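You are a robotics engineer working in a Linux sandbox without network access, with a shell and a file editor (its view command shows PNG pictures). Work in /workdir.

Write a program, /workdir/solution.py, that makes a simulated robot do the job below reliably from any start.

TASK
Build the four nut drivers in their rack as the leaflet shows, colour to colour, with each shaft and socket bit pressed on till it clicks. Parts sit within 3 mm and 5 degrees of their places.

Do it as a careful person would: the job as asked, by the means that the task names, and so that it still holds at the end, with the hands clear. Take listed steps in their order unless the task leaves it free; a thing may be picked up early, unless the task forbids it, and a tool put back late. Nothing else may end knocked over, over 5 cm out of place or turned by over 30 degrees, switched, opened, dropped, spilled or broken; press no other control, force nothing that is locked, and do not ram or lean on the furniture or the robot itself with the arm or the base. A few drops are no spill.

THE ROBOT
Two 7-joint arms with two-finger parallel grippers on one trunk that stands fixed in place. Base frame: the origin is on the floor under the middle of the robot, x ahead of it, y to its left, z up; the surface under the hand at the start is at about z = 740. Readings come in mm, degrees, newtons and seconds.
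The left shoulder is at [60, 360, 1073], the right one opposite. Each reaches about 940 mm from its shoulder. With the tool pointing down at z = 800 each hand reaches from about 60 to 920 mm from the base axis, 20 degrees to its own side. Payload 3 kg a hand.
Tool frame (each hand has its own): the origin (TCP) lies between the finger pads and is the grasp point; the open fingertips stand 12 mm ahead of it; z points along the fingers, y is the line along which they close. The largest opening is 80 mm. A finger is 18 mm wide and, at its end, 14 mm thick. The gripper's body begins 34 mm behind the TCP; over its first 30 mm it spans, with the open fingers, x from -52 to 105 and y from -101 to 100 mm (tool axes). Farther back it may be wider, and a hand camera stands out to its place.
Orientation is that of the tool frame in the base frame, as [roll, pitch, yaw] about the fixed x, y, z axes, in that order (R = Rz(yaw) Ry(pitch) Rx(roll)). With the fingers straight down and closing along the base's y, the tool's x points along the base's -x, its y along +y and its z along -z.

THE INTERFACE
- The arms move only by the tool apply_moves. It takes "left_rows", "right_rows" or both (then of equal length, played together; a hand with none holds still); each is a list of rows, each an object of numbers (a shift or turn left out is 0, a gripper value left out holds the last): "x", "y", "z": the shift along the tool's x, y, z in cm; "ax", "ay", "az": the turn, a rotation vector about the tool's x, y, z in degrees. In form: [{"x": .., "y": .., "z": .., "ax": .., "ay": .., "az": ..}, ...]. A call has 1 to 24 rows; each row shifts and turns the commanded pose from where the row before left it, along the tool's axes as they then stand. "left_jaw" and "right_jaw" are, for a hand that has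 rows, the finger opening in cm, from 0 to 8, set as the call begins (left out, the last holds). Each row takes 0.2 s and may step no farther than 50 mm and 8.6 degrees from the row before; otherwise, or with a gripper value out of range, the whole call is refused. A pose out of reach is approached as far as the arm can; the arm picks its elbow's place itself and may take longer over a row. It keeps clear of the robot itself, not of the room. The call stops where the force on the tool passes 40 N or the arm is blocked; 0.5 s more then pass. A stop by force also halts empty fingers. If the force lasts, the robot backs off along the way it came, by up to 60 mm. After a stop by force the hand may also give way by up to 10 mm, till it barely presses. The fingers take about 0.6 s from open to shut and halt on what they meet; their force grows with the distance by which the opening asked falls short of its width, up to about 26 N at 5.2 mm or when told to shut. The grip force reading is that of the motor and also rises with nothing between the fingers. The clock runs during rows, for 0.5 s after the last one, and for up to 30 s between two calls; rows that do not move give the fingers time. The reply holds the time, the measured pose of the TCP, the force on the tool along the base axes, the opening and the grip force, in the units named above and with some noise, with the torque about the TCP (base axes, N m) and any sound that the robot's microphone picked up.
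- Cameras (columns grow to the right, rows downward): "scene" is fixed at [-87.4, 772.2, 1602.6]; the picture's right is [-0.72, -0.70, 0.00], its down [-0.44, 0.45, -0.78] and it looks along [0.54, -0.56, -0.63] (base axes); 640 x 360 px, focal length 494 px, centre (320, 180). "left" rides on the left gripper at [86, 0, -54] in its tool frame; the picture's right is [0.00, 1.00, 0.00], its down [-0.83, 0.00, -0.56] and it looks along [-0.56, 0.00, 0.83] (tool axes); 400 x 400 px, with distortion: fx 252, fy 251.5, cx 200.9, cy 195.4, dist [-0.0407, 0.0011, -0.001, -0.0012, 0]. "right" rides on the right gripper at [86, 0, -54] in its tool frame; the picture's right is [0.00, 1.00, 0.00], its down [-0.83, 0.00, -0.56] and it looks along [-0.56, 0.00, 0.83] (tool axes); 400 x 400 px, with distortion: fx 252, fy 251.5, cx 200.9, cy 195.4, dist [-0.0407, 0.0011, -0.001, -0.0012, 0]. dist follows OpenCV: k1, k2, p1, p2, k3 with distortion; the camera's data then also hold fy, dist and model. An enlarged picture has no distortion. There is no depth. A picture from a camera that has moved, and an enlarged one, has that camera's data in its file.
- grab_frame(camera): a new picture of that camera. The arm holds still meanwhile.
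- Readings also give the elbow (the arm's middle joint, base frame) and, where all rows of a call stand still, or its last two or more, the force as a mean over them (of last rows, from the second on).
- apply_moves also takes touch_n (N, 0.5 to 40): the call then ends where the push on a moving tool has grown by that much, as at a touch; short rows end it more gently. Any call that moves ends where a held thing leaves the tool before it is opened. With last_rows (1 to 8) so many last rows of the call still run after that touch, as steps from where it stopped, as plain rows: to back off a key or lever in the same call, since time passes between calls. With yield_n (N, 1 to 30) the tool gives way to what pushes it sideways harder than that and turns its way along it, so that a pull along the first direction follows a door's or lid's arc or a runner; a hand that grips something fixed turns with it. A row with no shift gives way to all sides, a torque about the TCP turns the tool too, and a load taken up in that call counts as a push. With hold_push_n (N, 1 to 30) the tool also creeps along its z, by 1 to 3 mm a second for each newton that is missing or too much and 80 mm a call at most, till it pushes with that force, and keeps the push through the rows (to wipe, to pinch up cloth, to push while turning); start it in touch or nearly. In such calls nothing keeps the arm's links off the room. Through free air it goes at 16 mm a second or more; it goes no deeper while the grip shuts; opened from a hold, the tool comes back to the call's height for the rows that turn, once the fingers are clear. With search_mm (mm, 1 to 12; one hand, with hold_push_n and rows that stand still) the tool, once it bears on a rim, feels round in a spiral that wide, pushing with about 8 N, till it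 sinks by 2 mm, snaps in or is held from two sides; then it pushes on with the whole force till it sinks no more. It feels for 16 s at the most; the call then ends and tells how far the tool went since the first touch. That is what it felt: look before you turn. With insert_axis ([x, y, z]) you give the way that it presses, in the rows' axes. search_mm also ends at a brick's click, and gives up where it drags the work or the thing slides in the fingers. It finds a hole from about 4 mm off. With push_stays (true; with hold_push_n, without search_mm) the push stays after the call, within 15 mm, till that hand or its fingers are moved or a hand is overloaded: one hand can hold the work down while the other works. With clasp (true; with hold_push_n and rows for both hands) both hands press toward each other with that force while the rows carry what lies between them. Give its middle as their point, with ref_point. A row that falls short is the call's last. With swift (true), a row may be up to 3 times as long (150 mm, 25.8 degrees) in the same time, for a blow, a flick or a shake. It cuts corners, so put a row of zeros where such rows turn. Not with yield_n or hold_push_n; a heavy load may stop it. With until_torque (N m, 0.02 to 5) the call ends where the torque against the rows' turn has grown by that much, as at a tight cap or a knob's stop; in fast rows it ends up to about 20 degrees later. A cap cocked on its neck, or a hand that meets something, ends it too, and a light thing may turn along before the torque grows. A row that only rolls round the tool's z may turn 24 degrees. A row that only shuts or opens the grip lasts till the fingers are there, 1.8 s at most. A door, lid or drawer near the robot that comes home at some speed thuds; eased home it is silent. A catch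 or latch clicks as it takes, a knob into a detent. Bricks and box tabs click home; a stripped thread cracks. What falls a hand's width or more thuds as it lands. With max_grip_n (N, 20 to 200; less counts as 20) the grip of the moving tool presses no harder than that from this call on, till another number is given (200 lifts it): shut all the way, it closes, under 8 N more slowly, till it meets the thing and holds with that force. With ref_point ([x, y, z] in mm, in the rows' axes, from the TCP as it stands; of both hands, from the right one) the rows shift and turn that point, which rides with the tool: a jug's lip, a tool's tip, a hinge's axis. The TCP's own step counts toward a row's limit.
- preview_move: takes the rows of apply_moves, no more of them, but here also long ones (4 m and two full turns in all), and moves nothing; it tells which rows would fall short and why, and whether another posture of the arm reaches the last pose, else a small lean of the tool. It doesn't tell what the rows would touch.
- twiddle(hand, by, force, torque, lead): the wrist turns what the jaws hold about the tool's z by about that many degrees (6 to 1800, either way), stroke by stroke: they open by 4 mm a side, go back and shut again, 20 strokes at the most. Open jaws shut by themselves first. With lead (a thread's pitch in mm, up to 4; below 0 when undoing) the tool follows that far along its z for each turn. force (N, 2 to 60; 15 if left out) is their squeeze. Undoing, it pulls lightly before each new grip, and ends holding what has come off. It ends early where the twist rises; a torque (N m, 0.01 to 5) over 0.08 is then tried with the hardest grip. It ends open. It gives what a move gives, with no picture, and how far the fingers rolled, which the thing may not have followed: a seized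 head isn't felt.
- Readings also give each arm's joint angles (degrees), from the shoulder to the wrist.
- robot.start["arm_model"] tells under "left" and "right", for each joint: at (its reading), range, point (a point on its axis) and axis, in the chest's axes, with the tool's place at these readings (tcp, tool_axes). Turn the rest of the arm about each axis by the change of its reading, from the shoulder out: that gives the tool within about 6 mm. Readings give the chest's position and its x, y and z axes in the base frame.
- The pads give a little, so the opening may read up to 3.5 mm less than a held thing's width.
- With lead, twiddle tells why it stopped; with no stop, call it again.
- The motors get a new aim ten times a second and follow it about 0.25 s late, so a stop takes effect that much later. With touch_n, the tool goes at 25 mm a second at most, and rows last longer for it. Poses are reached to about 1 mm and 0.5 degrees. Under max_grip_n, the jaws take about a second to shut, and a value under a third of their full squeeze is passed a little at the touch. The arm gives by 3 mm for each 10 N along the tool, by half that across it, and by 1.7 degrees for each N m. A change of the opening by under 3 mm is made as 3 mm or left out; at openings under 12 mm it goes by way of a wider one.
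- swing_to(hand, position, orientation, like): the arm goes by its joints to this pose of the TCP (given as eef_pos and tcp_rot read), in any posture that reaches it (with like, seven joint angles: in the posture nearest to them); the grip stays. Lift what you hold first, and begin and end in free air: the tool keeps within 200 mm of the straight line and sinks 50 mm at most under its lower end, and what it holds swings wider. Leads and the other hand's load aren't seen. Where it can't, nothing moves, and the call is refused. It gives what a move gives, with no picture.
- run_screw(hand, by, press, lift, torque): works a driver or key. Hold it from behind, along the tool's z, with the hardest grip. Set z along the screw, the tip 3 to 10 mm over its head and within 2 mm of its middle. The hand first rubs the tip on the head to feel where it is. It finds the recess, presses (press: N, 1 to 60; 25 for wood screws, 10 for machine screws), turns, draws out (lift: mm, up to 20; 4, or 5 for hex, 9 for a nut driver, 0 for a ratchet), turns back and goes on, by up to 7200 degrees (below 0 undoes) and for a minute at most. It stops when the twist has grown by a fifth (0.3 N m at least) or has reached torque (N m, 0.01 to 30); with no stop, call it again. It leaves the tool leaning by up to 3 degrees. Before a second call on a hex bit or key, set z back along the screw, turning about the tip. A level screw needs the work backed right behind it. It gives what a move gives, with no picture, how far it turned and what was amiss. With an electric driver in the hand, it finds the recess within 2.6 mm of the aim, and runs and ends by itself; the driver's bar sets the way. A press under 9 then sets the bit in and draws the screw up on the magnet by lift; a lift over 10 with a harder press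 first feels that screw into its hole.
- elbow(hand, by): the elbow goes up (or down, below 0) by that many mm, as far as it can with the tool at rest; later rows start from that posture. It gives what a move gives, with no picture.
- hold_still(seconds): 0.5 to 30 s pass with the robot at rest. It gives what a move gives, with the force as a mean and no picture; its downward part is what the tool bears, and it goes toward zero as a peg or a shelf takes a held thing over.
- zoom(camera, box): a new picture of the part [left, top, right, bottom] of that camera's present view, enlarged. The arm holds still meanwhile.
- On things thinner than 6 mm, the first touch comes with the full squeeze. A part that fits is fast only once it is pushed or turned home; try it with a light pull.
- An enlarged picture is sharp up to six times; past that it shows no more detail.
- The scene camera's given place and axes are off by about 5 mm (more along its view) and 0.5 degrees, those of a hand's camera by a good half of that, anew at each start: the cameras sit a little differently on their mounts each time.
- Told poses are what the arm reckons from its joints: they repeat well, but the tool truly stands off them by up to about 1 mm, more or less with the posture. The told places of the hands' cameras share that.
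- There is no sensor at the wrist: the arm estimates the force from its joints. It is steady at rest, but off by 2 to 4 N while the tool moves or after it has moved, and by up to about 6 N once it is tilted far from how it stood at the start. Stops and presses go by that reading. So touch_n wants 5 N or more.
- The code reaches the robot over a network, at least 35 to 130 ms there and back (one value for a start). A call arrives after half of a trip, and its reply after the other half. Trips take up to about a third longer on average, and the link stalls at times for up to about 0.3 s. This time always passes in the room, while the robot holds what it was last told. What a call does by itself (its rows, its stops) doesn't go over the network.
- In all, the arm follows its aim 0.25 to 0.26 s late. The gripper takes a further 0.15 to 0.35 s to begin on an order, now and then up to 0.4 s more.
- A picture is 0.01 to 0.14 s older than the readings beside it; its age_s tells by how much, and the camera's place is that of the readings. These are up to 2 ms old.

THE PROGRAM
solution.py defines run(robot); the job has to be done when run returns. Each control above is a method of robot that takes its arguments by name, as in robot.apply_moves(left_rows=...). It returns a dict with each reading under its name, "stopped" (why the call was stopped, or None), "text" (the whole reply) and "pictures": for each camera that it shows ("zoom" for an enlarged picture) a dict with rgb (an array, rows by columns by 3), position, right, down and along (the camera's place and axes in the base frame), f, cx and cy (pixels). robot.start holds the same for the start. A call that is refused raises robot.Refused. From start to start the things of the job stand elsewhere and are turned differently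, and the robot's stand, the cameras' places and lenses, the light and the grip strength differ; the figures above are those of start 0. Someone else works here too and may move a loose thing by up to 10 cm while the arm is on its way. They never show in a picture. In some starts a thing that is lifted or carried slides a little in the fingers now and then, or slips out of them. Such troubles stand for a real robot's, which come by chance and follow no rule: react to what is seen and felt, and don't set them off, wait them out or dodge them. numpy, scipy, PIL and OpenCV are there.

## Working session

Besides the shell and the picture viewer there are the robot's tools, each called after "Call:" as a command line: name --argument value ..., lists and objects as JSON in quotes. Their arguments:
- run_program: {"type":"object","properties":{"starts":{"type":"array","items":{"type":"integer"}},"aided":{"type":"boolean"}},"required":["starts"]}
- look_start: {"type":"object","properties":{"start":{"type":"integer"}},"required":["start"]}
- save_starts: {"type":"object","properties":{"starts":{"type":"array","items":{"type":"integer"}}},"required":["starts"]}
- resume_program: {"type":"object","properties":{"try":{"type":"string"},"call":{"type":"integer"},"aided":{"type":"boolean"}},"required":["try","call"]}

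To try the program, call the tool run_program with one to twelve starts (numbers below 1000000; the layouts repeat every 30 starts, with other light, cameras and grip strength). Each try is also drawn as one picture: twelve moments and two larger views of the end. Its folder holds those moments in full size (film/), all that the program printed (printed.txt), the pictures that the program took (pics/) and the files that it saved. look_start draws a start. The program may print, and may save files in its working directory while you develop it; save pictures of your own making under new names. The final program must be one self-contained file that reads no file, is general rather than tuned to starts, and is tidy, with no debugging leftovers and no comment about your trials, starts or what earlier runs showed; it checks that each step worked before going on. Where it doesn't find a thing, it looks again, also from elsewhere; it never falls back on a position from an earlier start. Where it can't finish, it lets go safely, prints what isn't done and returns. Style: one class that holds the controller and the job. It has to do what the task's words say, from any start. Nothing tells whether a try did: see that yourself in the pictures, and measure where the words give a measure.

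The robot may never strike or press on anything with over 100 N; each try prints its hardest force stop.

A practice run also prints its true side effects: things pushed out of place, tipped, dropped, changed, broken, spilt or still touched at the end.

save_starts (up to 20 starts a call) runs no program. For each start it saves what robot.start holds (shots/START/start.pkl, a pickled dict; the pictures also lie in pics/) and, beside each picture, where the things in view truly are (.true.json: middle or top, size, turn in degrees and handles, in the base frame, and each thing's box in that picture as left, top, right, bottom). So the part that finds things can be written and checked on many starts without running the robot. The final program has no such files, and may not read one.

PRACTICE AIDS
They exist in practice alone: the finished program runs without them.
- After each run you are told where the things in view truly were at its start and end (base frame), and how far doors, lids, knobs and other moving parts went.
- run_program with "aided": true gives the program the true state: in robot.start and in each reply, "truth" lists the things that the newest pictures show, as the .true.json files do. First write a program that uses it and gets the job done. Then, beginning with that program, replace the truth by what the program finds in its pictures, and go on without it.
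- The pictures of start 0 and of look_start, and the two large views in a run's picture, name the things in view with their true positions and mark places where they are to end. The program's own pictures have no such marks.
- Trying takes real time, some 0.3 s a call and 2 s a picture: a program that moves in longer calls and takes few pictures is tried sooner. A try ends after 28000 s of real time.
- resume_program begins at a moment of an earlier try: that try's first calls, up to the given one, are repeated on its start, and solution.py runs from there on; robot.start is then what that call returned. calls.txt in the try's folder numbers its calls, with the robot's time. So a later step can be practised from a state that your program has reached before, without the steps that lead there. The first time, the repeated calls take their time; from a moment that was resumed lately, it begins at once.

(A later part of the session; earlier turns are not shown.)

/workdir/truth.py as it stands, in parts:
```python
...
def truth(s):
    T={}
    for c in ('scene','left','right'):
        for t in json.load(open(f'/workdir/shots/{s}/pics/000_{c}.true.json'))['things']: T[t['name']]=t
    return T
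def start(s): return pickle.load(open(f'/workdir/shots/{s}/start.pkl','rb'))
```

```bash
cd /workdir; cat src/b_vision.py
```

```text
# ---------------------------------------------------------------- pictures

def project(view, points):
    local = (points - view.eye) @ view.axes.T
    return view.f * local[..., :2] / np.maximum(local[..., 2:], 1) + view.centre


def rays(view, pixels):
    flat = (np.asarray(pixels, float) - view.centre) / view.f
    return unit(np.concatenate([flat, np.ones_like(flat[..., :1])], -1) @ view.axes)


def in_picture(pixels, rim=3):
    return ((pixels > rim) & (pixels < 399 - rim)).all(-1)


def sample(image, pixels):
    flat = pixels.reshape(len(pixels), -1, 2).astype(np.float32)
    values = cv2.remap(image, flat, None, cv2.INTER_LINEAR, borderMode=cv2.BORDER_REPLICATE)
    return values.reshape(pixels.shape[:-1] + image.shape[2:])


def channel(view, name):
    """How strongly each pixel has one of the four colours (0 to 1), or how dark it is."""
    if name not in view.channels:
        r, g, b = cv2.split(cv2.GaussianBlur(view.rgb, (0, 0), .7))
        total = r + g + b + 15
        u, v = (r - g) / total, (b - g) / total
        value = {'red': lambda: np.minimum(u + v - .03, u - .05) / .33,
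                 'yellow': lambda: np.minimum(-v - .08 - .25 * u, 3 * u + .15) / .22,
                 'green': lambda: np.minimum(.02 - u, -2 * v) / .27,
                 'blue': lambda: (v + .02) / .2,
                 'dark': lambda: 1 - np.log(total / 15) / 4}[name]()
        view.channels[name] = 4 * value if name == 'dark' else np.clip(value, 0, 1)
    return view.channels[name]


def cast(shape, eye, directions):
    """Follows rays from an eye to a turned part (in its own frame): the distance, and whether the spot is coloured."""
    s0, s1, r0 = shape[:-1, 0], shape[1:, 0], shape[:-1, 1]
    slope = (shape[1:, 1] - r0) / (s1 - s0)
    rise, radius = directions[:, 2:], r0 + slope * (eye[2] - s0)
    a = (directions[:, :2] ** 2).sum(1, keepdims=True) - (slope * rise) ** 2
    b = directions[:, :2] @ eye[:2, None] - slope * rise * radius
    square = b * b - a * (eye[:2] @ eye[:2] - radius ** 2)
    t = (-b + np.sqrt(np.maximum(square, 0)) * np.array([-1, 1])[:, None, None]) / np.where(abs(a) < 1e-12, 1e-12, a)
    height = eye[2] + t * rise
    t = np.where((square > 0) & (height >= s0) & (height <= s1) & (t > 0), t, np.inf).min(0)
    return t.min(1), np.isfinite(t.min(1)) & (shape[t.argmin(1), 2] > 0)


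def hidden_by_hands(view, points):
    """Whether a hand stands between the camera and each point, or right at the point."""
    hidden = np.zeros(len(points), bool)
    for hand, (pose, width) in view.hands.items():
        boxes = gripper_boxes(width)[:6 if hand == view.hand else None]
        eye = to_local(pose, view.eye)
        step = to_local(pose, points)[:, None] - eye
        step[abs(step) < 1e-9] = 1e-9
        grow = .3 if hand == view.hand else 1.5
        t0, t1 = (boxes[:, 0] - grow - eye) / step, (boxes[:, 1] + grow - eye) / step
        enter, leave = np.minimum(t0, t1).max(2), np.maximum(t0, t1).min(2)
        hidden |= ((enter < leave) & (enter < 1) & (leave > 0)).any(1)
    return hidden


def turned_outline(shape, eye):
    """Where a turned part's colour ends as seen from the eye: points, normals that point out of the colour,
    and how far inside that edge is expected to show, since gloss washes the colour out along the flanks."""
    points, tangents, inset = [], [], []
    reach, bearing = np.hypot(eye[0], eye[1]), np.arctan2(eye[1], eye[0])
    for i, (s0, r0, coloured) in enumerate(shape[:-1]):
        if r0 > 0 and (coloured or shape[i - 1, 2]):
            ring = circle(int(5 * r0) + 12)
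            points.append(ring * r0 + s0 * EZ)
            tangents.append(np.cross(EZ, ring))
            inset += [0] * len(ring)
        s1, r1 = shape[i + 1, :2]
        slope = (r1 - r0) / (s1 - s0)
        cosine = (r0 + slope * (eye[2] - s0)) / max(reach, 1e-6)
        if coloured and s1 - s0 > 1 and abs(cosine) < 1:
            heights = np.arange(s0 + .5, s1, 1.)[:, None]
            for angle in bearing + np.arccos(cosine) * np.array([-1, 1]):
                out = np.array([np.cos(angle), np.sin(angle), 0])
                points.append(out * (r0 + slope * (heights - s0)) + heights * EZ)
                tangents.append(np.tile(EZ + slope * out, (len(heights), 1)))
                inset += [.025 * r0] * len(heights)
    points = np.vstack(points)
    normals = unit(np.cross(np.vstack(tangents), points - eye))
    _, coloured = cast(shape, eye, unit(np.vstack([points + .06 * normals, points - .06 * normals]) - eye))
    ahead, behind = coloured.reshape(2, -1)
    keep = ahead != behind
    return points[keep], np.where(behind[:, None], normals, -normals)[keep], np.array(inset)[keep]


def drawn_outline(points, tangents, outward, eye):
    normals = unit(np.cross(tangents, points - eye))
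    return points, normals * np.sign((normals * outward).sum(1, keepdims=True)), np.zeros(len(points))


def strokes(lines, eye):
    """The outline of straight edges, each given as (from, to, the direction that leaves the dark side)."""
    lines = np.array(lines, float)
    share = np.linspace(.15, .85, 10)[:, None]
    points = np.vstack([a + (b - a) * share for a, b, _ in lines])
    return drawn_outline(points, np.repeat(lines[:, 1] - lines[:, 0], 10, 0), np.repeat(lines[:, 2], 10, 0), eye)


def outline(thing, view, others=()):
    """The edges that a thing should show in a view: base-frame points and normals, pixels, pixel normals and insets."""
    eye = to_local(thing.pose, view.eye)
    if thing.kind == 'rack':
        ring = np.tile(circle(36), (len(thing.holes), 1))
        middles = np.repeat([(0, y, RACK_TOP) for y in thing.holes], 36, 0)
        points, normals, inset = drawn_outline(middles + HOLE_RADIUS * ring, np.cross(EZ, ring), ring, eye)
    elif thing.kind == 'lines':
        points, normals, inset = strokes(thing.lines, eye)
    else:
        points, normals, inset = turned_outline(thing.shape, eye)
    points, normals = to_world(thing.pose, points), normals @ thing.pose[1].T
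    pixels = project(view, points)
    keep = in_picture(pixels) & (points[:, 2] > thing.floor)
    if thing.kind != 'lines':
        keep &= ~hidden_by_hands(view, points)
    for other in others:
        if other is not thing and other.shape is not None:
            for side in (-1.5, 1.5):
                sight = (points + side * normals - view.eye) @ other.pose[1]
                distance, coloured = cast(other.shape, to_local(other.pose, view.eye), unit(sight))
                keep &= (distance > np.linalg.norm(sight, axis=1)) & ~(coloured & (other.colour == thing.colour))
    return points[keep], normals[keep], pixels[keep], unit(normals[keep] @ view.axes[:2].T), inset[keep]


def scale(view, point):
    """Pixels for each mm at a point."""
    return view.f / max((point - view.eye) @ view.axes[2], 10)


def slide(thing, view, reach, others=()):
    """The shift across the line of sight, up to reach, that best lays a thing's outline on the picture, and its merit."""
    points, _, pixels, across, _ = outline(thing, view, others)
    if len(points) < 12:
        return np.zeros(3), 0.
    middle = points.mean(0)
    k = scale(view, middle)
    every = len(points) // 90 + 1
    pixels, across = pixels[::every], across[::every]
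    step = max(1., min(.5 * k, reach * k / 10), reach * k / 30)
    image = cv2.GaussianBlur(channel(view, thing.colour), (0, 0), step / 2)
    ticks = np.arange(-int(reach * k / step), int(reach * k / step) + 1) * step
    shifts = np.stack(np.meshgrid(ticks, ticks), -1).reshape(-1, 1, 2)
    gap = (step + 1) * across
    merit = np.clip(sample(image, pixels - gap + shifts) - sample(image, pixels + gap + shifts), -.6, .6).mean(1)
    best = (merit - .03 * (shifts[:, 0] ** 2).sum(1) / (reach * k) ** 2).argmax()
    sight = middle - view.eye
    return rays(view, project(view, middle) + shifts[best, 0]) * np.linalg.norm(sight) - sight, merit[best]


def find_edges(view, name, pixels, across, reach):
    """For each pixel, how far along its normal the channel drops most steeply, and by how much."""
    n = int(reach) + 4
    ticks = np.arange(-n, n + 1.)
    line = pixels[:, None] + ticks[:, None] * across[:, None]
    sideways = across[:, None, ::-1] * (1.5, -1.5)
    values = sum(sample(channel(view, name), line + k * sideways) for k in (-1, 0, 1)) / 3
    kernel = np.array([[.25, .4, .35, 0, -.35, -.4, -.25]], np.float32)
    drop = cv2.filter2D(values, -1, kernel)[:, 3:-3]
    ticks = ticks[3:-3]
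    best = (drop * np.exp(-.5 * (ticks / reach) ** 2))[:, 1:-1].argmax(1) + 1
    before, peak, after = (drop[np.arange(len(drop)), best + k] for k in (-1, 0, 1))
    bend = np.minimum(before - 2 * peak + after, -1e-4)
    return ticks[best] + np.clip(.5 * (before - after) / bend, -1, 1), peak


def fit(things, views, others=()):
    """Moves the things, within their doubts, till their outlines lie on the edges in the views.

    Each view may shift as a whole by its own doubt, so that things seen together are placed well relative to each other.
    Sets each thing's pose and, for each view, its match: the share of its outline that was found."""
    n, everything = len(things), list(things) + list(others)
    eyes = [view.eye for view in views]
    gloss = 6 * n + 3 * len(views)
    state = np.zeros(gloss + n * len(views))
    prior = np.eye(len(state))
    for i, thing in enumerate(things):
        axes, place, lean = thing.doubt
        prior[6 * i:6 * i + 3, 6 * i:6 * i + 3] = axes / np.square(place) @ axes.T
        prior[6 * i + 3:6 * i + 6, 6 * i + 3:6 * i + 6] = axes / np.radians(lean) ** 2 @ axes.T
    prior[6 * n:gloss, 6 * n:gloss] = np.diag(np.repeat([view.doubt ** -2. for view in views], 3))
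    starts = [thing.pose for thing in things]
    pivots = [to_world(thing.pose, thing.pivot) for thing in things]
    for reach in (2, 2, 1.2, .8, .5, .5, .35, .35):
        normal, pull = prior.copy(), -prior @ state
        for (i, thing), (j, view) in itertools.product(enumerate(things), enumerate(views)):
            thing.match = thing.match if j else [0.] * len(views)
            points, normals, pixels, across, inset = outline(thing, view, everything)
            if len(points) < 12:
                thing.match[j] = None
                continue
            k = scale(view, points.mean(0))
            offset, drop = find_edges(view, thing.colour, pixels, across, max(3., reach * k))
            distance = np.linalg.norm(points - view.eye, axis=1)
            miss = (rays(view, pixels + offset[:, None] * across) * normals).sum(1) * distance
            miss += inset * (1 + state[gloss + j * n + i])
            noise = .06 + .4 / k
            weight = np.clip(drop / .3, 0, 1) ** 2 / (1 + (miss / max(noise, reach / 2.5)) ** 2) ** 2 / (6 * noise ** 2)
            rows = np.zeros((len(points), len(state)))
            rows[:, 6 * i:6 * i + 3] = normals
            rows[:, 6 * i + 3:6 * i + 6] = np.cross(points - pivots[i] - state[6 * i:6 * i + 3], normals)
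            rows[:, 6 * n + 3 * j:6 * n + 3 * j + 3] = -normals
            rows[:, gloss + j * n + i] = -inset
            normal += rows.T * weight @ rows
            pull += rows.T @ (weight * miss)
            thing.match[j] = float(np.mean((drop > .1) * np.exp(-.5 * (miss / (2.5 * noise)) ** 2)))
        state += np.linalg.solve(normal, pull)
        for i, thing in enumerate(things):
            R = Rotation.from_rotvec(state[6 * i + 3:6 * i + 6]).as_matrix() @ starts[i][1]
            thing.pose = pivots[i] + state[6 * i:6 * i + 3] - R @ thing.pivot, R
        for j, view in enumerate(views):
            view.eye = eyes[j] + state[6 * n + 3 * j:6 * n + 3 * j + 3]
    for view, eye in zip(views, eyes):
        view.fitted_eye, view.eye = view.eye, eye


def model(kind, colour, pose, doubt, **more):
    """A thing to fit. Its doubt is (axes, mm along each, degrees about each); edges under its floor are out of sight."""
    shape = None if kind in ('rack', 'lines') else profile(kind, colour)
    pivot = np.zeros(3) if shape is None else EZ * {'handle': 46, 'shaft': 48, 'bit': 11, 'driver': 90}[kind]
    return SimpleNamespace(**{**dict(kind=kind, colour=colour, pose=pose, doubt=doubt, shape=shape, pivot=pivot,
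                                     floor=0, match=[]), **more})


def socket_match(bit, view, corners, height, apothem, spins):
    """How well a dark regular hole in one end face of a bit shows at each spin, give or take a small shift."""
    merits = []
    for spin in spins:
        out = circle(corners) @ turn(EZ, spin).T
        half = np.cross(EZ, out) * apothem * np.tan(np.pi / corners)
        middle = apothem * out + height * EZ
        hole = model('lines', 'dark', bit.pose, None, lines=np.stack([middle - half, middle + half, out], 1))
        shift, _ = slide(hole, view, 1.5)
        hole.pose = shifted(hole.pose, shift)
        _, _, pixels, across, _ = outline(hole, view)
        if len(pixels) < 10 * corners:
            return np.zeros(len(spins))
        offset, drop = find_edges(view, 'dark', pixels, across, 4)
        merits.append(np.mean(np.clip(drop / .2, 0, 1) * np.exp(-.5 * (offset / (.12 * scale(view, bit.pose[0]))) ** 2)))
    return np.array(merits)
```

```bash
cd /workdir; cat src/c_arm.py src/d_base.py dev.py vt.py truth.py
```

```text
# ---------------------------------------------------------------- arms and room

def arm_chain(start, hand):
    arm, chest = start['arm_model'][hand], np.array(start['chest position'], float)
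    axes = np.array(start['chest axes'], float)
    tool = Rotation.from_matrix((np.array(arm['tool_axes']) @ axes).T).as_matrix()
    skews = np.array([np.cross(np.eye(3), a) for a in unit(np.array(arm['axis']) @ axes)])
    return SimpleNamespace(rest=np.radians(arm['at']), limits=np.radians(arm['range']), skews=skews,
                           points=np.array(arm['point']) @ axes + chest, axes=unit(np.array(arm['axis']) @ axes),
                           tool=(np.array(arm['tcp']) @ axes + chest, tool))


def forward(chain, q):
    """Tool positions and rotations, joint points and joint axes for rows of joint angles."""
    R, t, points, axes = np.tile(np.eye(3), (len(q), 1, 1)), np.zeros((len(q), 3)), [], []
    for angle, point, axis, K in zip((q - chain.rest).T[..., None, None], chain.points, chain.axes, chain.skews):
        points.append(R @ point + t)
        axes.append(R @ axis)
        R = R @ (np.eye(3) + np.sin(angle) * K + (1 - np.cos(angle)) * (K @ K))
        t = points[-1] - R @ point
    return R @ chain.tool[0] + t, R @ chain.tool[1], np.stack(points, 1), np.stack(axes, 1)


def solve(chain, p, R, q, rounds=40):
    """Joint angles near q for rows of poses, and how many degrees they stay off their limits (-1: out of reach)."""
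    for k in range(rounds):
        at, Rq, points, axes = forward(chain, q)
        error = np.hstack([(p - at) / 300, Rotation.from_matrix(R @ Rq.transpose(0, 2, 1)).as_rotvec()])
        J = np.concatenate([np.cross(axes, at[:, None] - points) / 300, axes], 2)
        pull = (chain.rest - q) * (.5 if k < rounds - 8 else 0)
        left = error - np.einsum('nji,nj->ni', J, pull)
        step = pull + (J @ np.linalg.solve(J.transpose(0, 2, 1) @ J + 1e-3 * np.eye(6), left[..., None]))[..., 0]
        step *= np.minimum(1, .4 / np.maximum(1e-9, abs(step).max(1, keepdims=True)))
        q = np.clip(q + step, *chain.limits.T)
    margin = np.degrees(np.minimum(q - chain.limits[:, 0], chain.limits[:, 1] - q)).min(1)
    return q, np.where(np.linalg.norm(error, axis=1) < .003, margin, -1)


def reach(chain, poses):
    """The best posture for each pose, and its margin."""
    p, R = (np.repeat(np.array(column), 3, 0) for column in zip(*poses))
    q = np.tile(chain.rest, (len(p), 1))
    q[:, 6] = np.tile(chain.limits[6].mean() + np.radians([-105, 0, 105]), len(poses))
    q, margin = solve(chain, p, R, q)
    best = 3 * np.arange(len(poses)) + margin.reshape(-1, 3).argmax(1)
    return q[best], margin[best]


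class Setback(Exception):
    """A step did not work out."""


class Builder:
    def __init__(self, robot):
        self.robot, self.now = robot, dict(robot.start)
        self.aim = {hand: self.pose(hand) for hand in SIDE}
        self.chain = {hand: arm_chain(robot.start, hand) for hand in SIDE}
        self.trim = {hand: np.zeros(3) for hand in SIDE}
        self.lens = {}
        for hand in SIDE:
            picture = robot.start['pictures'][hand]
            camera = np.array(picture['position']), np.column_stack([picture[k] for k in ('right', 'down', 'along')])
            self.lens[hand] = SimpleNamespace(mount=compose(inverse(self.pose(hand)), camera), f=picture['f'],
                                              centre=np.array([picture['cx'], picture['cy']]))
        self.sounds = ''

    # ------------------------------------------------------------ readings and plain moves

    def pose(self, hand):
        return (np.array(self.now[hand + '_eef_pos'], float),
                Rotation.from_euler('xyz', self.now[hand + '_tcp_rot'], degrees=True).as_matrix())

    def width(self, hand):
        return self.now[hand + '_width']

    def joints(self, hand):
        return np.radians(self.now[hand + '_joint angles'])

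    def play(self, hand, rows, **options):
        reply = self.robot.apply_moves(**{hand + '_rows': rows}, **options)
        self.now.update(reply)
        self.sounds += str(reply.get('heard') or '')
        return reply['stopped']

    def drive(self, hand, *poses, step=45., pause=0, **options):
        """Moves straight through the poses, step mm a row at most. Returns why it was stopped, or None."""
        rows, path = [], [self.aim[hand]]
        for p, R in poses:
            p0, R0 = path[-1]
            swing = rotvec(R0.T @ R)
            n = int(max(np.linalg.norm(p - p0) / step, np.linalg.norm(swing) / 8.5)) + 1
            for k in range(n):
                shift = path[-1][1].T @ (p - p0) / n / 10
                rows.append(dict(zip(('x', 'y', 'z', 'ax', 'ay', 'az'), map(float, (*shift, *swing / n)))))
                path.append((p0 + (p - p0) * (k + 1) / n, R0 @ Rotation.from_rotvec(swing * (k + 1) / n, degrees=True).as_matrix()))
        rows += [{'x': 0.}] * pause
        stopped = None
        for i in range(0, len(rows), 24):
            stopped = stopped or self.play(hand, rows[i:i + 24], **options)
        (p, R), (at, Rat) = path[-1], self.pose(hand)
        # The rows count from the commanded pose, which the readings follow only loosely.
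        if stopped or 'hold_push_n' in options or np.linalg.norm(at - p) > 3:
            self.aim[hand] = at, Rat
        else:
            gain = .3 + .4 * min(1, np.linalg.norm(p - path[0][0]) / 200)
            self.aim[hand] = p + gain * (at - p), R @ Rotation.from_rotvec(.25 * rotvec(R.T @ Rat), degrees=True).as_matrix()
        return stopped

    def settle(self, hand, pose, within=.35):
        """Goes to a nearby pose, again and again till the hand reads close to it."""
        for _ in range(6):
            if self.drive(hand, pose, step=20):
                return
            if np.linalg.norm(self.pose(hand)[0] - pose[0]) < within * 1.5:
                return

    def jaws(self, hand, opening):
        self.play(hand, [{'x': 0.}], **{hand + '_jaw': opening / 10})

    # ------------------------------------------------------------ cameras

    def view(self, hand, picture):
        rgb, centre = picture['rgb'], np.array([picture['cx'], picture['cy']], float)
        if picture.get('dist') is not None:
            told, plain = (np.array([[picture['f'], 0, centre[0]], [0, fy, centre[1]], [0, 0, 1]])
                           for fy in (picture.get('fy', picture['f']), picture['f']))
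            rgb = cv2.undistort(rgb, told, np.array(picture['dist'], float), None, plain)
        return SimpleNamespace(rgb=rgb.astype(np.float32), f=picture['f'], centre=centre, hand=hand, channels={}, doubt=.4,
                               eye=picture['position'] + self.pose(hand)[1] @ self.trim[hand],
                               axes=np.array([picture[k] for k in ('right', 'down', 'along')]),
                               hands={h: (self.pose(h), self.width(h)) for h in SIDE})

    def camera(self, hand, pose):
        """Where a hand's camera would be with the tool at a pose."""
        lens = self.lens[hand]
        eye, R = compose(pose, lens.mount)
        return SimpleNamespace(eye=eye, axes=R.T, f=lens.f, centre=lens.centre, hand=hand)

    def glance(self, hand):
        return self.view(hand, self.robot.grab_frame(camera=hand)['pictures'][hand])

    def close_up(self, hand, points, rim):
        """An enlarged picture that holds the points with rim mm around them."""
        camera, points = self.camera(hand, self.pose(hand)), np.atleast_2d(points)
        pixels = project(camera, points)
        low, high = pixels.min(0), pixels.max(0)
        size = int(np.clip((high - low).max() + 2 * rim * scale(camera, points.mean(0)), 64, 400))
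        left, top = np.clip((low + high - size) / 2, 0, 400 - size).astype(int).tolist()
        return self.view(hand, self.robot.zoom(camera=hand, box=[left, top, left + size, top + size])['pictures']['zoom'])

    def calibrate(self, hand):
        """Finds how the camera sits off its told place, from where it sees the hand's own black pads."""
        pose, pads, views = self.pose(hand), [], []
        for side in (-1, 1):
            lines = np.array([[(6.4, 9.7, 11.7), (8.7, 9, -5.3), EY], [(8.7, 7.8, -5.4), (-8.5, 7.8, -5.3), EY],
                              [(6.4, 9.6, 11.6), (6.4, 0, 11.6), EZ], [(-8.5, 7.8, -5.2), (-8.5, 0, -5.2), -EZ]])
            lines[:, :2, 1] += self.width(hand) / 2
            pad = model('lines', 'dark', pose, (pose[1], (4, 4, 4), (.01, .01, .01)), lines=lines * (1, side, 1))
            views.append(self.close_up(hand, to_world(pose, pad.lines[:, 0]), 7))
            pad.pose = shifted(pose, slide(pad, views[-1], 6)[0])
            fit([pad], views[-1:])
            pads.append(pad)
        # Each pad gives a line of sight; the camera is where the two meet.
        spots = np.array([pad.lines[0, 1] for pad in pads])
        sights = unit([to_world(pad.pose, spot) - view.eye for pad, spot, view in zip(pads, spots, views)]) @ pose[1]
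        across = np.eye(3) - sights[:, :, None] * sights[:, None]
        eye = np.linalg.solve(across.sum(0), np.einsum('nij,nj->i', across, spots))
        change = eye - to_local(pose, views[0].eye)
        good = min(pad.match[0] or 0 for pad in pads) > .5 and np.linalg.norm(change) < 9
        if good:
            self.trim[hand] += change
        return good


# ======== development harness
import pickle, json, time, sys
np.set_printoptions(precision=2, suppress=True, linewidth=200)
class Tap:
    def __init__(s, robot):
        s.r = robot; s.Refused = robot.Refused; s.start = dict(robot.start); s.n = 0; s.truth = robot.start.get('truth')
        if 'left' not in s.start.get('pictures', {}) or s.start['t'] > 0:
            st = pickle.load(open('/workdir/shots/%d/start.pkl' % START, 'rb')); s.now = dict(s.start); s.start = st
        else: s.now = None
    def __getattr__(s, k):
        f = getattr(s.r, k)
        def g(**kw):
            s.n += 1; r = f(**kw)
            if r.get('truth'): s.truth = r['truth']
            return r
        return g
class Dev(Builder):
    def __init__(s, robot):
        t = Tap(robot); super().__init__(t); s.nv = 0; s.loud = True
        if t.now: s.now.update(t.now); s.aim = {h: s.pose(h) for h in SIDE}
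    def view(s, hand, picture):
        v = super().view(hand, picture); v.n = s.nv; s.nv += 1
        d = dict(vars(v)); d['rgb'] = v.rgb.astype(np.uint8); d['channels'] = {}
        pickle.dump(d, open('v%03d.pkl' % v.n, 'wb')); print('   view', v.n, hand)
        return v
    def say(s, h, tag=''):
        n = s.now; print(tag, '#%d' % s.robot.n, h, 't', n['t'], n[h + '_eef_pos'], n[h + '_tcp_rot'], 'F', n[h + '_contact_force'], 'T', n[h + '_torque'], 'w', n[h + '_width'], 'J', np.round(n[h + '_joint angles']).astype(int), s.sounds, n['stopped'] or '')
    def go(s, h, pose):
        c = s.chain[h]; q0 = s.joints(h); q, m = reach(c, [pose]); p0 = s.aim[h][0]
        n = int(max(np.linalg.norm(pose[0] - p0) / 40, np.degrees(abs(q - q0)).max() / 7)) + 1
        t = np.linspace(0, 1, n + 1)[1:, None]; R = forward(c, q0 + (q - q0) * t)[1]; R[-1] = pose[1]
        s.drive(h, *zip(p0 + (pose[0] - p0) * t, R)); s.say(h, 'go %d' % m[0])
    def lookat(s, h, P, d, dist, yax):
        R = frame(d, yax) @ s.lens[h].mount[1].T
        s.go(h, (np.array(P, float) - unit(d) * dist - R @ s.lens[h].mount[0], R))
import json,time
exec(open('/workdir/src/a_geom.py').read()); exec(open('/workdir/src/b_vision.py').read())
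np.set_printoptions(precision=2,suppress=True,linewidth=170)
def load(path,off=None,hands={},hand='left',doubt=.3):
    j=json.load(open(path+'.json')); rgb=cv2.imread(path+'.png')[...,::-1].astype(np.float32)
    M=np.array([j['right'],j['down'],j['along']]); eye=np.array(j['position'])
    if off is not None:
        Mt=np.array([[0,1,0],[-.8275,0,-.5614],[-.5614,0,.8275]]); eye=eye+M.T@Mt@off
    return SimpleNamespace(rgb=rgb,axes=M,eye=eye,f=j['f'],centre=np.array([j['cx'],j['cy']]),channels={},hands=hands,hand=hand,doubt=doubt)
def draw(view,things,S=2):
    I=cv2.resize(np.ascontiguousarray(view.rgb[...,::-1]).astype(np.uint8),None,fx=S,fy=S,interpolation=cv2.INTER_CUBIC)
    e=view.eye; view.eye=getattr(view,'fitted_eye',e)
    for t in things:
        _,_,px,ac,_=outline(t,view,things)
        for p in px: cv2.circle(I,tuple(int(round(v)) for v in ((p+.5)*S-.5)*4),4,(255,255,255) if t.colour!='dark' else (0,255,0),-1,cv2.LINE_AA,2)
    view.eye=e
    return I
def tile(ims,cols,out='/tmp/m.png'):
    while len(ims)%cols: ims.append(np.zeros_like(ims[0]))
    cv2.imwrite(out,np.vstack([np.hstack(ims[i:i+cols]) for i in range(0,len(ims),cols)]))
import pickle,glob
def V(run,n):
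    d=pickle.load(open(glob.glob('/workdir/runs/%03d_*/v%03d.pkl'%(run,n))[0],'rb')); d['rgb']=d['rgb'].astype(np.float32); return SimpleNamespace(**d)
def label(I,t):
    cv2.putText(I,str(t),(4,16),0,.55,(0,0,0),3); cv2.putText(I,str(t),(4,16),0,.55,(255,255,255),1); return I
if __name__=='__main__':
    import sys
    run=int(sys.argv[1]); cols=int(sys.argv[2]); ns=[]
    for a in sys.argv[3:]:
        ns+=list(range(int(a.split('-')[0]),int(a.split('-')[-1])+1))
    tile([label(np.ascontiguousarray(V(run,n).rgb[...,::-1]).astype(np.uint8),'%d %s'%(n,V(run,n).hand)) for n in ns],cols)
import json,pickle,numpy as np
def truth(s):
    T={}
    for c in ('scene','left','right'):
        for t in json.load(open(f'/workdir/shots/{s}/pics/000_{c}.true.json'))['things']: T[t['name']]=t
    return T
def start(s): return pickle.load(open(f'/workdir/shots/{s}/start.pkl','rb'))
```

```bash
cd /workdir; cat x1.py x2.py; ls runs; ls shots | head -50
```

```text
START = 0
def run(robot):
    d = Dev(robot); A, B = 'right', 'left'
    d.go(B, (np.array([500, 200, 1050.]), DOWN)); d.jaws(B, 80)
    d.go(A, (np.array([450, -230, 1000.]), DOWN)); d.jaws(A, 80)
    for h in SIDE: print(h, d.calibrate(h), d.trim[h])
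    R = frame((-.24, .97, 0), EZ); bit = model('bit', 'red', (np.array([504, -227, 755.]) - 12.5 * R[:, 2], R), (np.eye(3), (10, 10, 1), (20, 20, 20)))
    def grasp():
        a = unit(bit.pose[1][:, 2] * (1, 1, 0)); p = to_world(bit.pose, 1.3 * EZ); p[2] = 755.1 + 7.5
        return p, frame(-EZ, np.cross(-EZ, -a))
    d.jaws(A, 26); d.go(A, shifted(grasp(), 45 * EZ))
    v = d.close_up(A, to_world(bit.pose, [0 * EZ, 25 * EZ]), 14); bit.pose = shifted(bit.pose, slide(bit, v, 8)[0]); fit([bit], [v]); print(bit.pose[0], bit.pose[1][:, 2], bit.match)
    g = grasp(); d.settle(A, shifted(g, 8 * EZ)); print(d.drive(A, g, step=3, touch_n=8)); d.say(A); d.jaws(A, 0); d.say(A, 'shut')
    rel = compose(inverse(d.pose(A)), bit.pose); print(rel)
    d.drive(A, shifted(g, 220 * EZ), step=30); d.say(A)
    HA = np.array([500, -20, 980.]), frame(EY, np.cross(EY, -EZ)); d.go(A, HA)
    bit.pose = compose(d.pose(A), rel); bit.doubt = (d.pose(A)[1], (2, .3, 2), (.5, 3, .5))
    HB = to_world(bit.pose, 25 * EZ), DOWN
    d.jaws(B, 26); d.go(B, shifted(HB, 45 * EZ))
    pts = to_world(bit.pose, [0 * EZ, 25 * EZ]); va, vb = d.close_up(A, pts, 12), d.close_up(B, pts, 12); va.doubt = 1.5
    bit.pose = shifted(bit.pose, slide(bit, vb, 5)[0]); fit([bit], [va, vb]); print(compose(inverse(d.pose(A)), bit.pose), bit.match, va.fitted_eye - va.eye, vb.fitted_eye - vb.eye)
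    HB = to_world(bit.pose, 25 * EZ), DOWN
    d.settle(B, shifted(HB, 16 * EZ)); print(d.drive(B, HB, step=5, touch_n=8)); d.say(B); print(HB[0])
    d.close_up(A, pts, 25); d.close_up(B, pts, 25)
    d.jaws(B, 0); d.say(B, 'shut'); d.say(A); d.jaws(A, 30); d.say(A, 'open'); d.say(B)
    d.close_up(A, pts, 8)
    d.drive(A, shifted(HA, -30 * EY), step=15); d.close_up(A, pts, 8); d.close_up(B, pts, 8)
    d.drive(A, shifted(HA, -110 * EY + 20 * EZ)); d.close_up(A, pts, 8)
    d.go(B, (HB[0], turn(EZ, 90) @ DOWN)); d.close_up(A, to_world(d.pose(B), [(0, 0, 10), (0, 0, -40)]), 15)
    d.go(B, HB); d.say(B)
    print(compose(inverse(d.pose(B)), bit.pose), d.trim)
START = 0
def run(robot):
    d = Dev(robot); A, B = 'right', 'left'; d.trim = {'left': np.array([1.87, -0.41, -0.91]), 'right': np.array([1.45, -0.25, -2.95])}
    rel = np.array([-.8, 0, 24.7]), frame(-EZ, EY) @ turn(EZ, -9)
    drv = model('driver', 'red', (np.array([644, 127, 762.]), np.eye(3)), (np.eye(3), (4, 4, 1), (2, 2, .1)), floor=797)
    d.drive(A, shifted(d.aim[A], -100 * EY)); d.go(A, (np.array([500, -260, 1020.]), DOWN)); d.jaws(A, 80); d.say(B)
    d.go(B, (np.array([644, 127, 1000.]), DOWN)); d.go(B, (np.array([644, 127, 950.]), DOWN))
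    d.lookat(A, (644, 127, 900), (.4, .87, -.42), 280, (-.87, .4, 0))
    def look():
        pose = d.pose(B); bit = model('bit', 'red', compose(pose, rel), (pose[1], (1, .3, 1), (.3, .5, .3)))
        pts = np.vstack([to_world(bit.pose, [25 * EZ]), to_world(drv.pose, [80 * EZ])])
        vb, va = d.close_up(B, pts, 12), d.close_up(A, pts, 8); va.doubt = 2
        sh, m = slide(bit, va, 6); va.eye = va.eye - sh
        fit([bit, drv], [vb, va]); r = compose(inverse(pose), bit.pose)
        print('look', r[0], r[1][:, 2], to_world(drv.pose, 156 * EZ), drv.pose[1][:, 2], bit.match, drv.match, sh, va.fitted_eye - va.eye, vb.fitted_eye - vb.eye)
        print([(t['name'], t['centre'], t['yaw'], t['tilt']) for t in d.robot.truth if t['name'].startswith('red')])
        return r
    rel0 = rel
    for spin, force, by, rate in ((-45, 6, 90, 4), (-30, 10, 90, 4), (-45, 14, 90, 4)):
        top = to_world(drv.pose, 156 * EZ)
        at = lambda h: compose((top + h * EZ, turn(EZ, spin)), inverse(rel))
        d.drive(B, at(5)); rel = rel0; rel = look(); top = to_world(drv.pose, 156 * EZ)
        d.settle(B, at(2)); d.say(B, 'top %.1f' % (at(0)[0][2]))
        d.drive(B, at(-4), step=1, touch_n=6); d.say(B, 'touch')
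        d.drive(B, pause=5, hold_push_n=force); d.say(B, 'hold')
        for k in range(3):
            p, R = d.aim[B]
            d.drive(B, *[(p, turn(EZ, a) @ R) for a in np.arange(rate, by / 3 + 1, rate)], hold_push_n=force); d.say(B, 'turned')
        look()
        if d.sounds: break
        d.drive(B, shifted(d.aim[B], 14 * EZ), step=5); d.say(B, 'up')
    d.drive(B, pause=10, hold_push_n=25); d.say(B, 'press'); look(); print(d.now['text'][:600])
    d.drive(B, pause=1); d.say(B, 'rest')
    d.jaws(B, 30); d.say(B, 'open'); d.drive(B, shifted(d.aim[B], 40 * EZ)); d.close_up(A, (644, 127, 900), 50); d.close_up(B, (644, 127, 900), 50)
002_start1
004_start0
005_start0
006_start0
007_start0
008_start0
009_start0
010_start0
011_start0
012_start0
013_start0
014_start0
015_start0
016_start0
017_start0
0
1
10
11
12
13
14
15
16
17
18
19
2
20
21
22
23
24
25
26
27
28
29
3
30
31
4
5
6
7
8
9
```

```bash
cd /workdir; python - <<'E'
from truth import *
T=truth(0)
for k,v in T.items(): print(k,v)
s=start(0); print(s.keys()); print(s['text'][:3000]); print(s['arm_model']['left'])
E
cat x3.py | head -40; ls old; cat runs/017_start0/printed.txt | tail -30; ls runs/017_start0
```

```text
red driver handle {'name': 'red driver handle', 'centre': [630.0, -245.0, 762.0], 'size': [26.0, 26.0, 92.0], 'yaw': -90.0, 'tilt': 90, 'foot_top_z': [746.0, 777.0], 'box': [194, 145, 211, 200]}
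yellow driver handle {'name': 'yellow driver handle', 'centre': [630.0, 240.0, 762.0], 'size': [26.0, 26.0, 92.0], 'yaw': -90.0, 'tilt': 90, 'foot_top_z': [746.0, 777.0]}
green driver handle {'name': 'green driver handle', 'centre': [630.0, -180.0, 762.0], 'size': [26.0, 26.0, 92.0], 'yaw': -90.0, 'tilt': 90, 'foot_top_z': [746.0, 777.0], 'box': [232, 145, 253, 200]}
blue driver handle {'name': 'blue driver handle', 'centre': [630.0, 305.0, 762.0], 'size': [26.0, 26.0, 92.0], 'yaw': -90.0, 'tilt': 90, 'foot_top_z': [746.0, 777.0]}
red driver shaft {'name': 'red driver shaft', 'centre': [520.0, 190.0, 800.0], 'size': [12.0, 12.0, 96.0], 'yaw': -90.0, 'tilt': 0, 'foot_top_z': [752.0, 848.0]}
red socket bit {'name': 'red socket bit', 'centre': [504.0, -227.0, 755.0], 'size': [12.0, 12.0, 25.0], 'yaw': 94.0, 'tilt': 90, 'foot_top_z': [749.0, 761.0], 'box': [205, 86, 225, 99]}
yellow driver shaft {'name': 'yellow driver shaft', 'centre': [520.0, 90.0, 800.0], 'size': [12.0, 12.0, 96.0], 'yaw': -90.0, 'tilt': 0, 'foot_top_z': [752.0, 848.0]}
yellow socket bit {'name': 'yellow socket bit', 'centre': [592.0, -312.0, 747.0], 'size': [14.0, 14.0, 25.0], 'yaw': 107.0, 'tilt': 90, 'foot_top_z': [740.0, 754.0], 'box': [152, 142, 170, 155]}
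green driver shaft {'name': 'green driver shaft', 'centre': [520.0, 240.0, 800.0], 'size': [12.0, 12.0, 96.0], 'yaw': -90.0, 'tilt': 0, 'foot_top_z': [752.0, 848.0]}
green socket bit {'name': 'green socket bit', 'centre': [695.0, -311.0, 748.0], 'size': [16.0, 16.0, 25.0], 'yaw': 158.0, 'tilt': 90, 'foot_top_z': [740.0, 756.0], 'box': [161, 193, 172, 209]}
blue driver shaft {'name': 'blue driver shaft', 'centre': [520.0, 140.0, 800.0], 'size': [12.0, 12.0, 96.0], 'yaw': -90.0, 'tilt': 0, 'foot_top_z': [752.0, 848.0]}
blue socket bit {'name': 'blue socket bit', 'centre': [505.0, 42.0, 758.0], 'size': [18.0, 18.0, 25.0], 'yaw': -104.0, 'tilt': 90, 'foot_top_z': [749.0, 767.0], 'box': [390, 85, 414, 106]}
driver board {'name': 'driver board', 'centre': [600.0, 30.0, 762.0], 'size': [630.0, 240.0, 44.0], 'yaw': -90.0, 'tilt': 0, 'foot_top_z': [740.0, 784.0], 'box': [173, 72, 415, 211]}
driver rack {'name': 'driver rack', 'centre': [645.0, 30.0, 772.0], 'size': [280.0, 84.0, 46.0], 'yaw': -90.0, 'tilt': 0, 'foot_top_z': [749.0, 795.0], 'box': [276, 155, 415, 202]}
nut driver leaflet {'name': 'nut driver leaflet', 'centre': [902.0, 92.0, 873.0], 'size': [420.0, 193.0, 265.0], 'yaw': -93.0, 'tilt': 0, 'foot_top_z': [740.0, 1005.0], 'box': [249, 237, 414, 389]}
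dict_keys(['stopped', 'text', 't', 'left_eef_pos', 'left_tcp_rot', 'left_contact_force', 'left_torque', 'left_width', 'left_gripper_force', 'left_joint angles', 'left_elbow', 'right_eef_pos', 'right_tcp_rot', 'right_contact_force', 'right_torque', 'right_width', 'right_gripper_force', 'right_joint angles', 'right_elbow', 'chest position', 'chest axes', 'pictures', 'arm_model'])
t: 0.0
left_eef_pos: [510.5, 138.3, 1026.5]
left_tcp_rot: [-180.0, 0.0, -179.9]
left_contact_force: [0.0, 0.0, 0.0]
left_torque: [0.0, 0.0, 0.0]
left_width: 80.1
left_gripper_force: 0.1
left_joint angles: [20.8, -4.8, 5.4, 131.1, 0.6, 53.7, 25.8]
left_elbow: [108.9, 332.9, 1394.9]
right_eef_pos: [514.7, -247.4, 1069.4]
right_tcp_rot: [-180.0, 0.0, 180.0]
right_contact_force: [0.0, 0.0, 0.0]
right_torque: [0.0, 0.0, 0.0]
right_width: 80.1
right_gripper_force: 0.1
right_joint angles: [6.4, -13.4, 7.1, 133.7, 1.9, 59.7, 12.4]
right_elbow: [65.0, -348.9, 1399.0]
chest position: [0.0, -0.2, 1073.1]
chest axes: [[1.0, 0.0004, 0.0], [-0.0004, 1.0, 0.0], [0.0, 0.0, 1.0]]
{'at': [20.78, -4.76, 5.37, 131.07, 0.57, 53.69, 25.83], 'range': [[-164.0, 164.0], [-99.0, 99.0], [-164.0, 164.0], [6.0, 174.0], [-164.0, 164.0], [-33.0, 179.0], [-209.0, 119.0]], 'point': [[60.0, 360.0, 0.0], [60.0, 360.0, 0.0], [35.5, 369.3, 314.9], [109.3, 333.0, 321.7], [431.4, 176.4, 160.7], [431.4, 176.4, 160.7], [510.6, 138.1, 53.6]], 'axis': [[0.0, 0.0, -1.0], [0.3548, 0.9349, 0.0], [0.0776, -0.0294, -0.9966], [0.4404, 0.8978, 0.0078], [-0.7253, 0.3507, 0.5925], [0.4352, 0.9004, -0.0002], [0.0005, 0.0, 1.0]], 'slides': [False, False, False, False, False, False, False], 'tcp': [510.6, 138.1, -46.4], 'tool_axes': [[-1.0, -0.0007, 0.0005], [-0.0007, 1.0, 0.0], [-0.0005, 0.0, -1.0]]}
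START = 0
def run(robot):
    print(robot.start['text'])
    d = Dev(robot); A, B = 'right', 'left'
    d.close_up(B, d.pose(B)[0], 30)
    d.drive(A, pause=1); d.say(B)
    for k in range(4):
        d.drive(A, shifted(d.aim[A], -20 * EY)); d.say(B); d.say(A)
    d.drive(B, shifted(d.aim[B], 20 * EY)); print(d.now['text'])
dump.py
e1.py
e2.py
e3.py
e4.py
e5.py
e6.py
e7.py
fitnull.py
ho.py
plot.py
   view 11 right
look [ 0.69  0.09 25.91] [ 0. -0. -1.] [647.58 125.4  916.26] [ 0.02 -0.    1.  ] [0.9695840339709597, 0.958152536209328] [0.8383474880820436, 0.7649856202657842] [-0.36  0.37  0.46] [-0.9  -1.35  0.2 ] [0.16 0.09 0.09]
[('red driver handle', [645.0, 125.0, 808.0], 89.0, 1), ('red driver shaft', [646.0, 125.0, 870.0], 25.0, 1), ('red socket bit', [646.0, 124.0, 922.0], -52.0, 1)]
press #54 left t 177.1 [649.0, 124.4, 934.7] [-179.9, 0.7, -131.8] F [-1.1, -0.1, 25.2] T [0.05, 0.0, -0.03] w 11.4 J [ 23  24  -1 108   0  49  70] snap 
   view 12 left
   view 13 right
look [ 0.6   0.12 25.89] [ 0. -0. -1.] [649.86 125.12 915.94] [ 0.04 -0.    1.  ] [0.957930232408806, 0.9428873392276711] [0.8560049717003085, 0.7305509371518122] [-0.82  0.6   0.46] [-1.06 -0.89 -0.07] [0.17 0.04 0.06]
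[('red driver handle', [646.0, 125.0, 808.0], 89.0, 2), ('red driver shaft', [647.0, 124.0, 870.0], 25.0, 2), ('red socket bit', [648.0, 124.0, 922.0], -52.0, 0)]
t: 177.1
left_eef_pos: [649.0, 124.4, 934.7]
left_tcp_rot: [-179.9, 0.7, -131.8]
left_contact_force: [-1.1, -0.1, 25.2]
left_mean force: [-1.0, 0.56, 24.06]
left_torque: [0.05, 0.0, -0.03]
left_width: 11.4
left_gripper_force: 25.8
left_joint angles: [23.0, 23.5, -1.2, 107.5, -0.1, 48.7, 70.2]
left_elbow: [246.1, 283.1, 1330.1]
right_eef_pos: [534.3, -12.3, 977.1]
right_tcp_rot: [-110.1, -13.1, -56.4]
right_contact_force: [0.2, -0.8, -1.9]
right_mean force: [0.34, -0.75, -1.91]
right_torque: [0.03, -0.15, 0.11]
right_width: 80.1
right_gripper_force: 0.0
right_joint angles: [-32.2, 17.6, 68.5, 1
rest #57 left t 178.1 [649.0, 124.4, 934.7] [-179.9, 0.7, -131.8] F [-1.1, 0.0, 25.3] T [0.05, 0.01, -0.02] w 11.4 J [ 23  24  -1 108   0  49  70] snap 
open #58 left t 180.2 [649.1, 124.9, 935.0] [-180.0, 0.7, -131.8] F [1.1, -0.4, 0.7] T [-0.11, 0.06, -0.08] w 30.4 J [ 23  23  -1 108   0  49  70] snap 
   view 14 right
   view 15 left
calls.txt
film
film.png
pics
printed.txt
solution.py
v000.pkl
v001.pkl
v002.pkl
v003.pkl
v004.pkl
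v005.pkl
v006.pkl
v007.pkl
v008.pkl
v009.pkl
v010.pkl
v011.pkl
v012.pkl
v013.pkl
v014.pkl
v015.pkl
```

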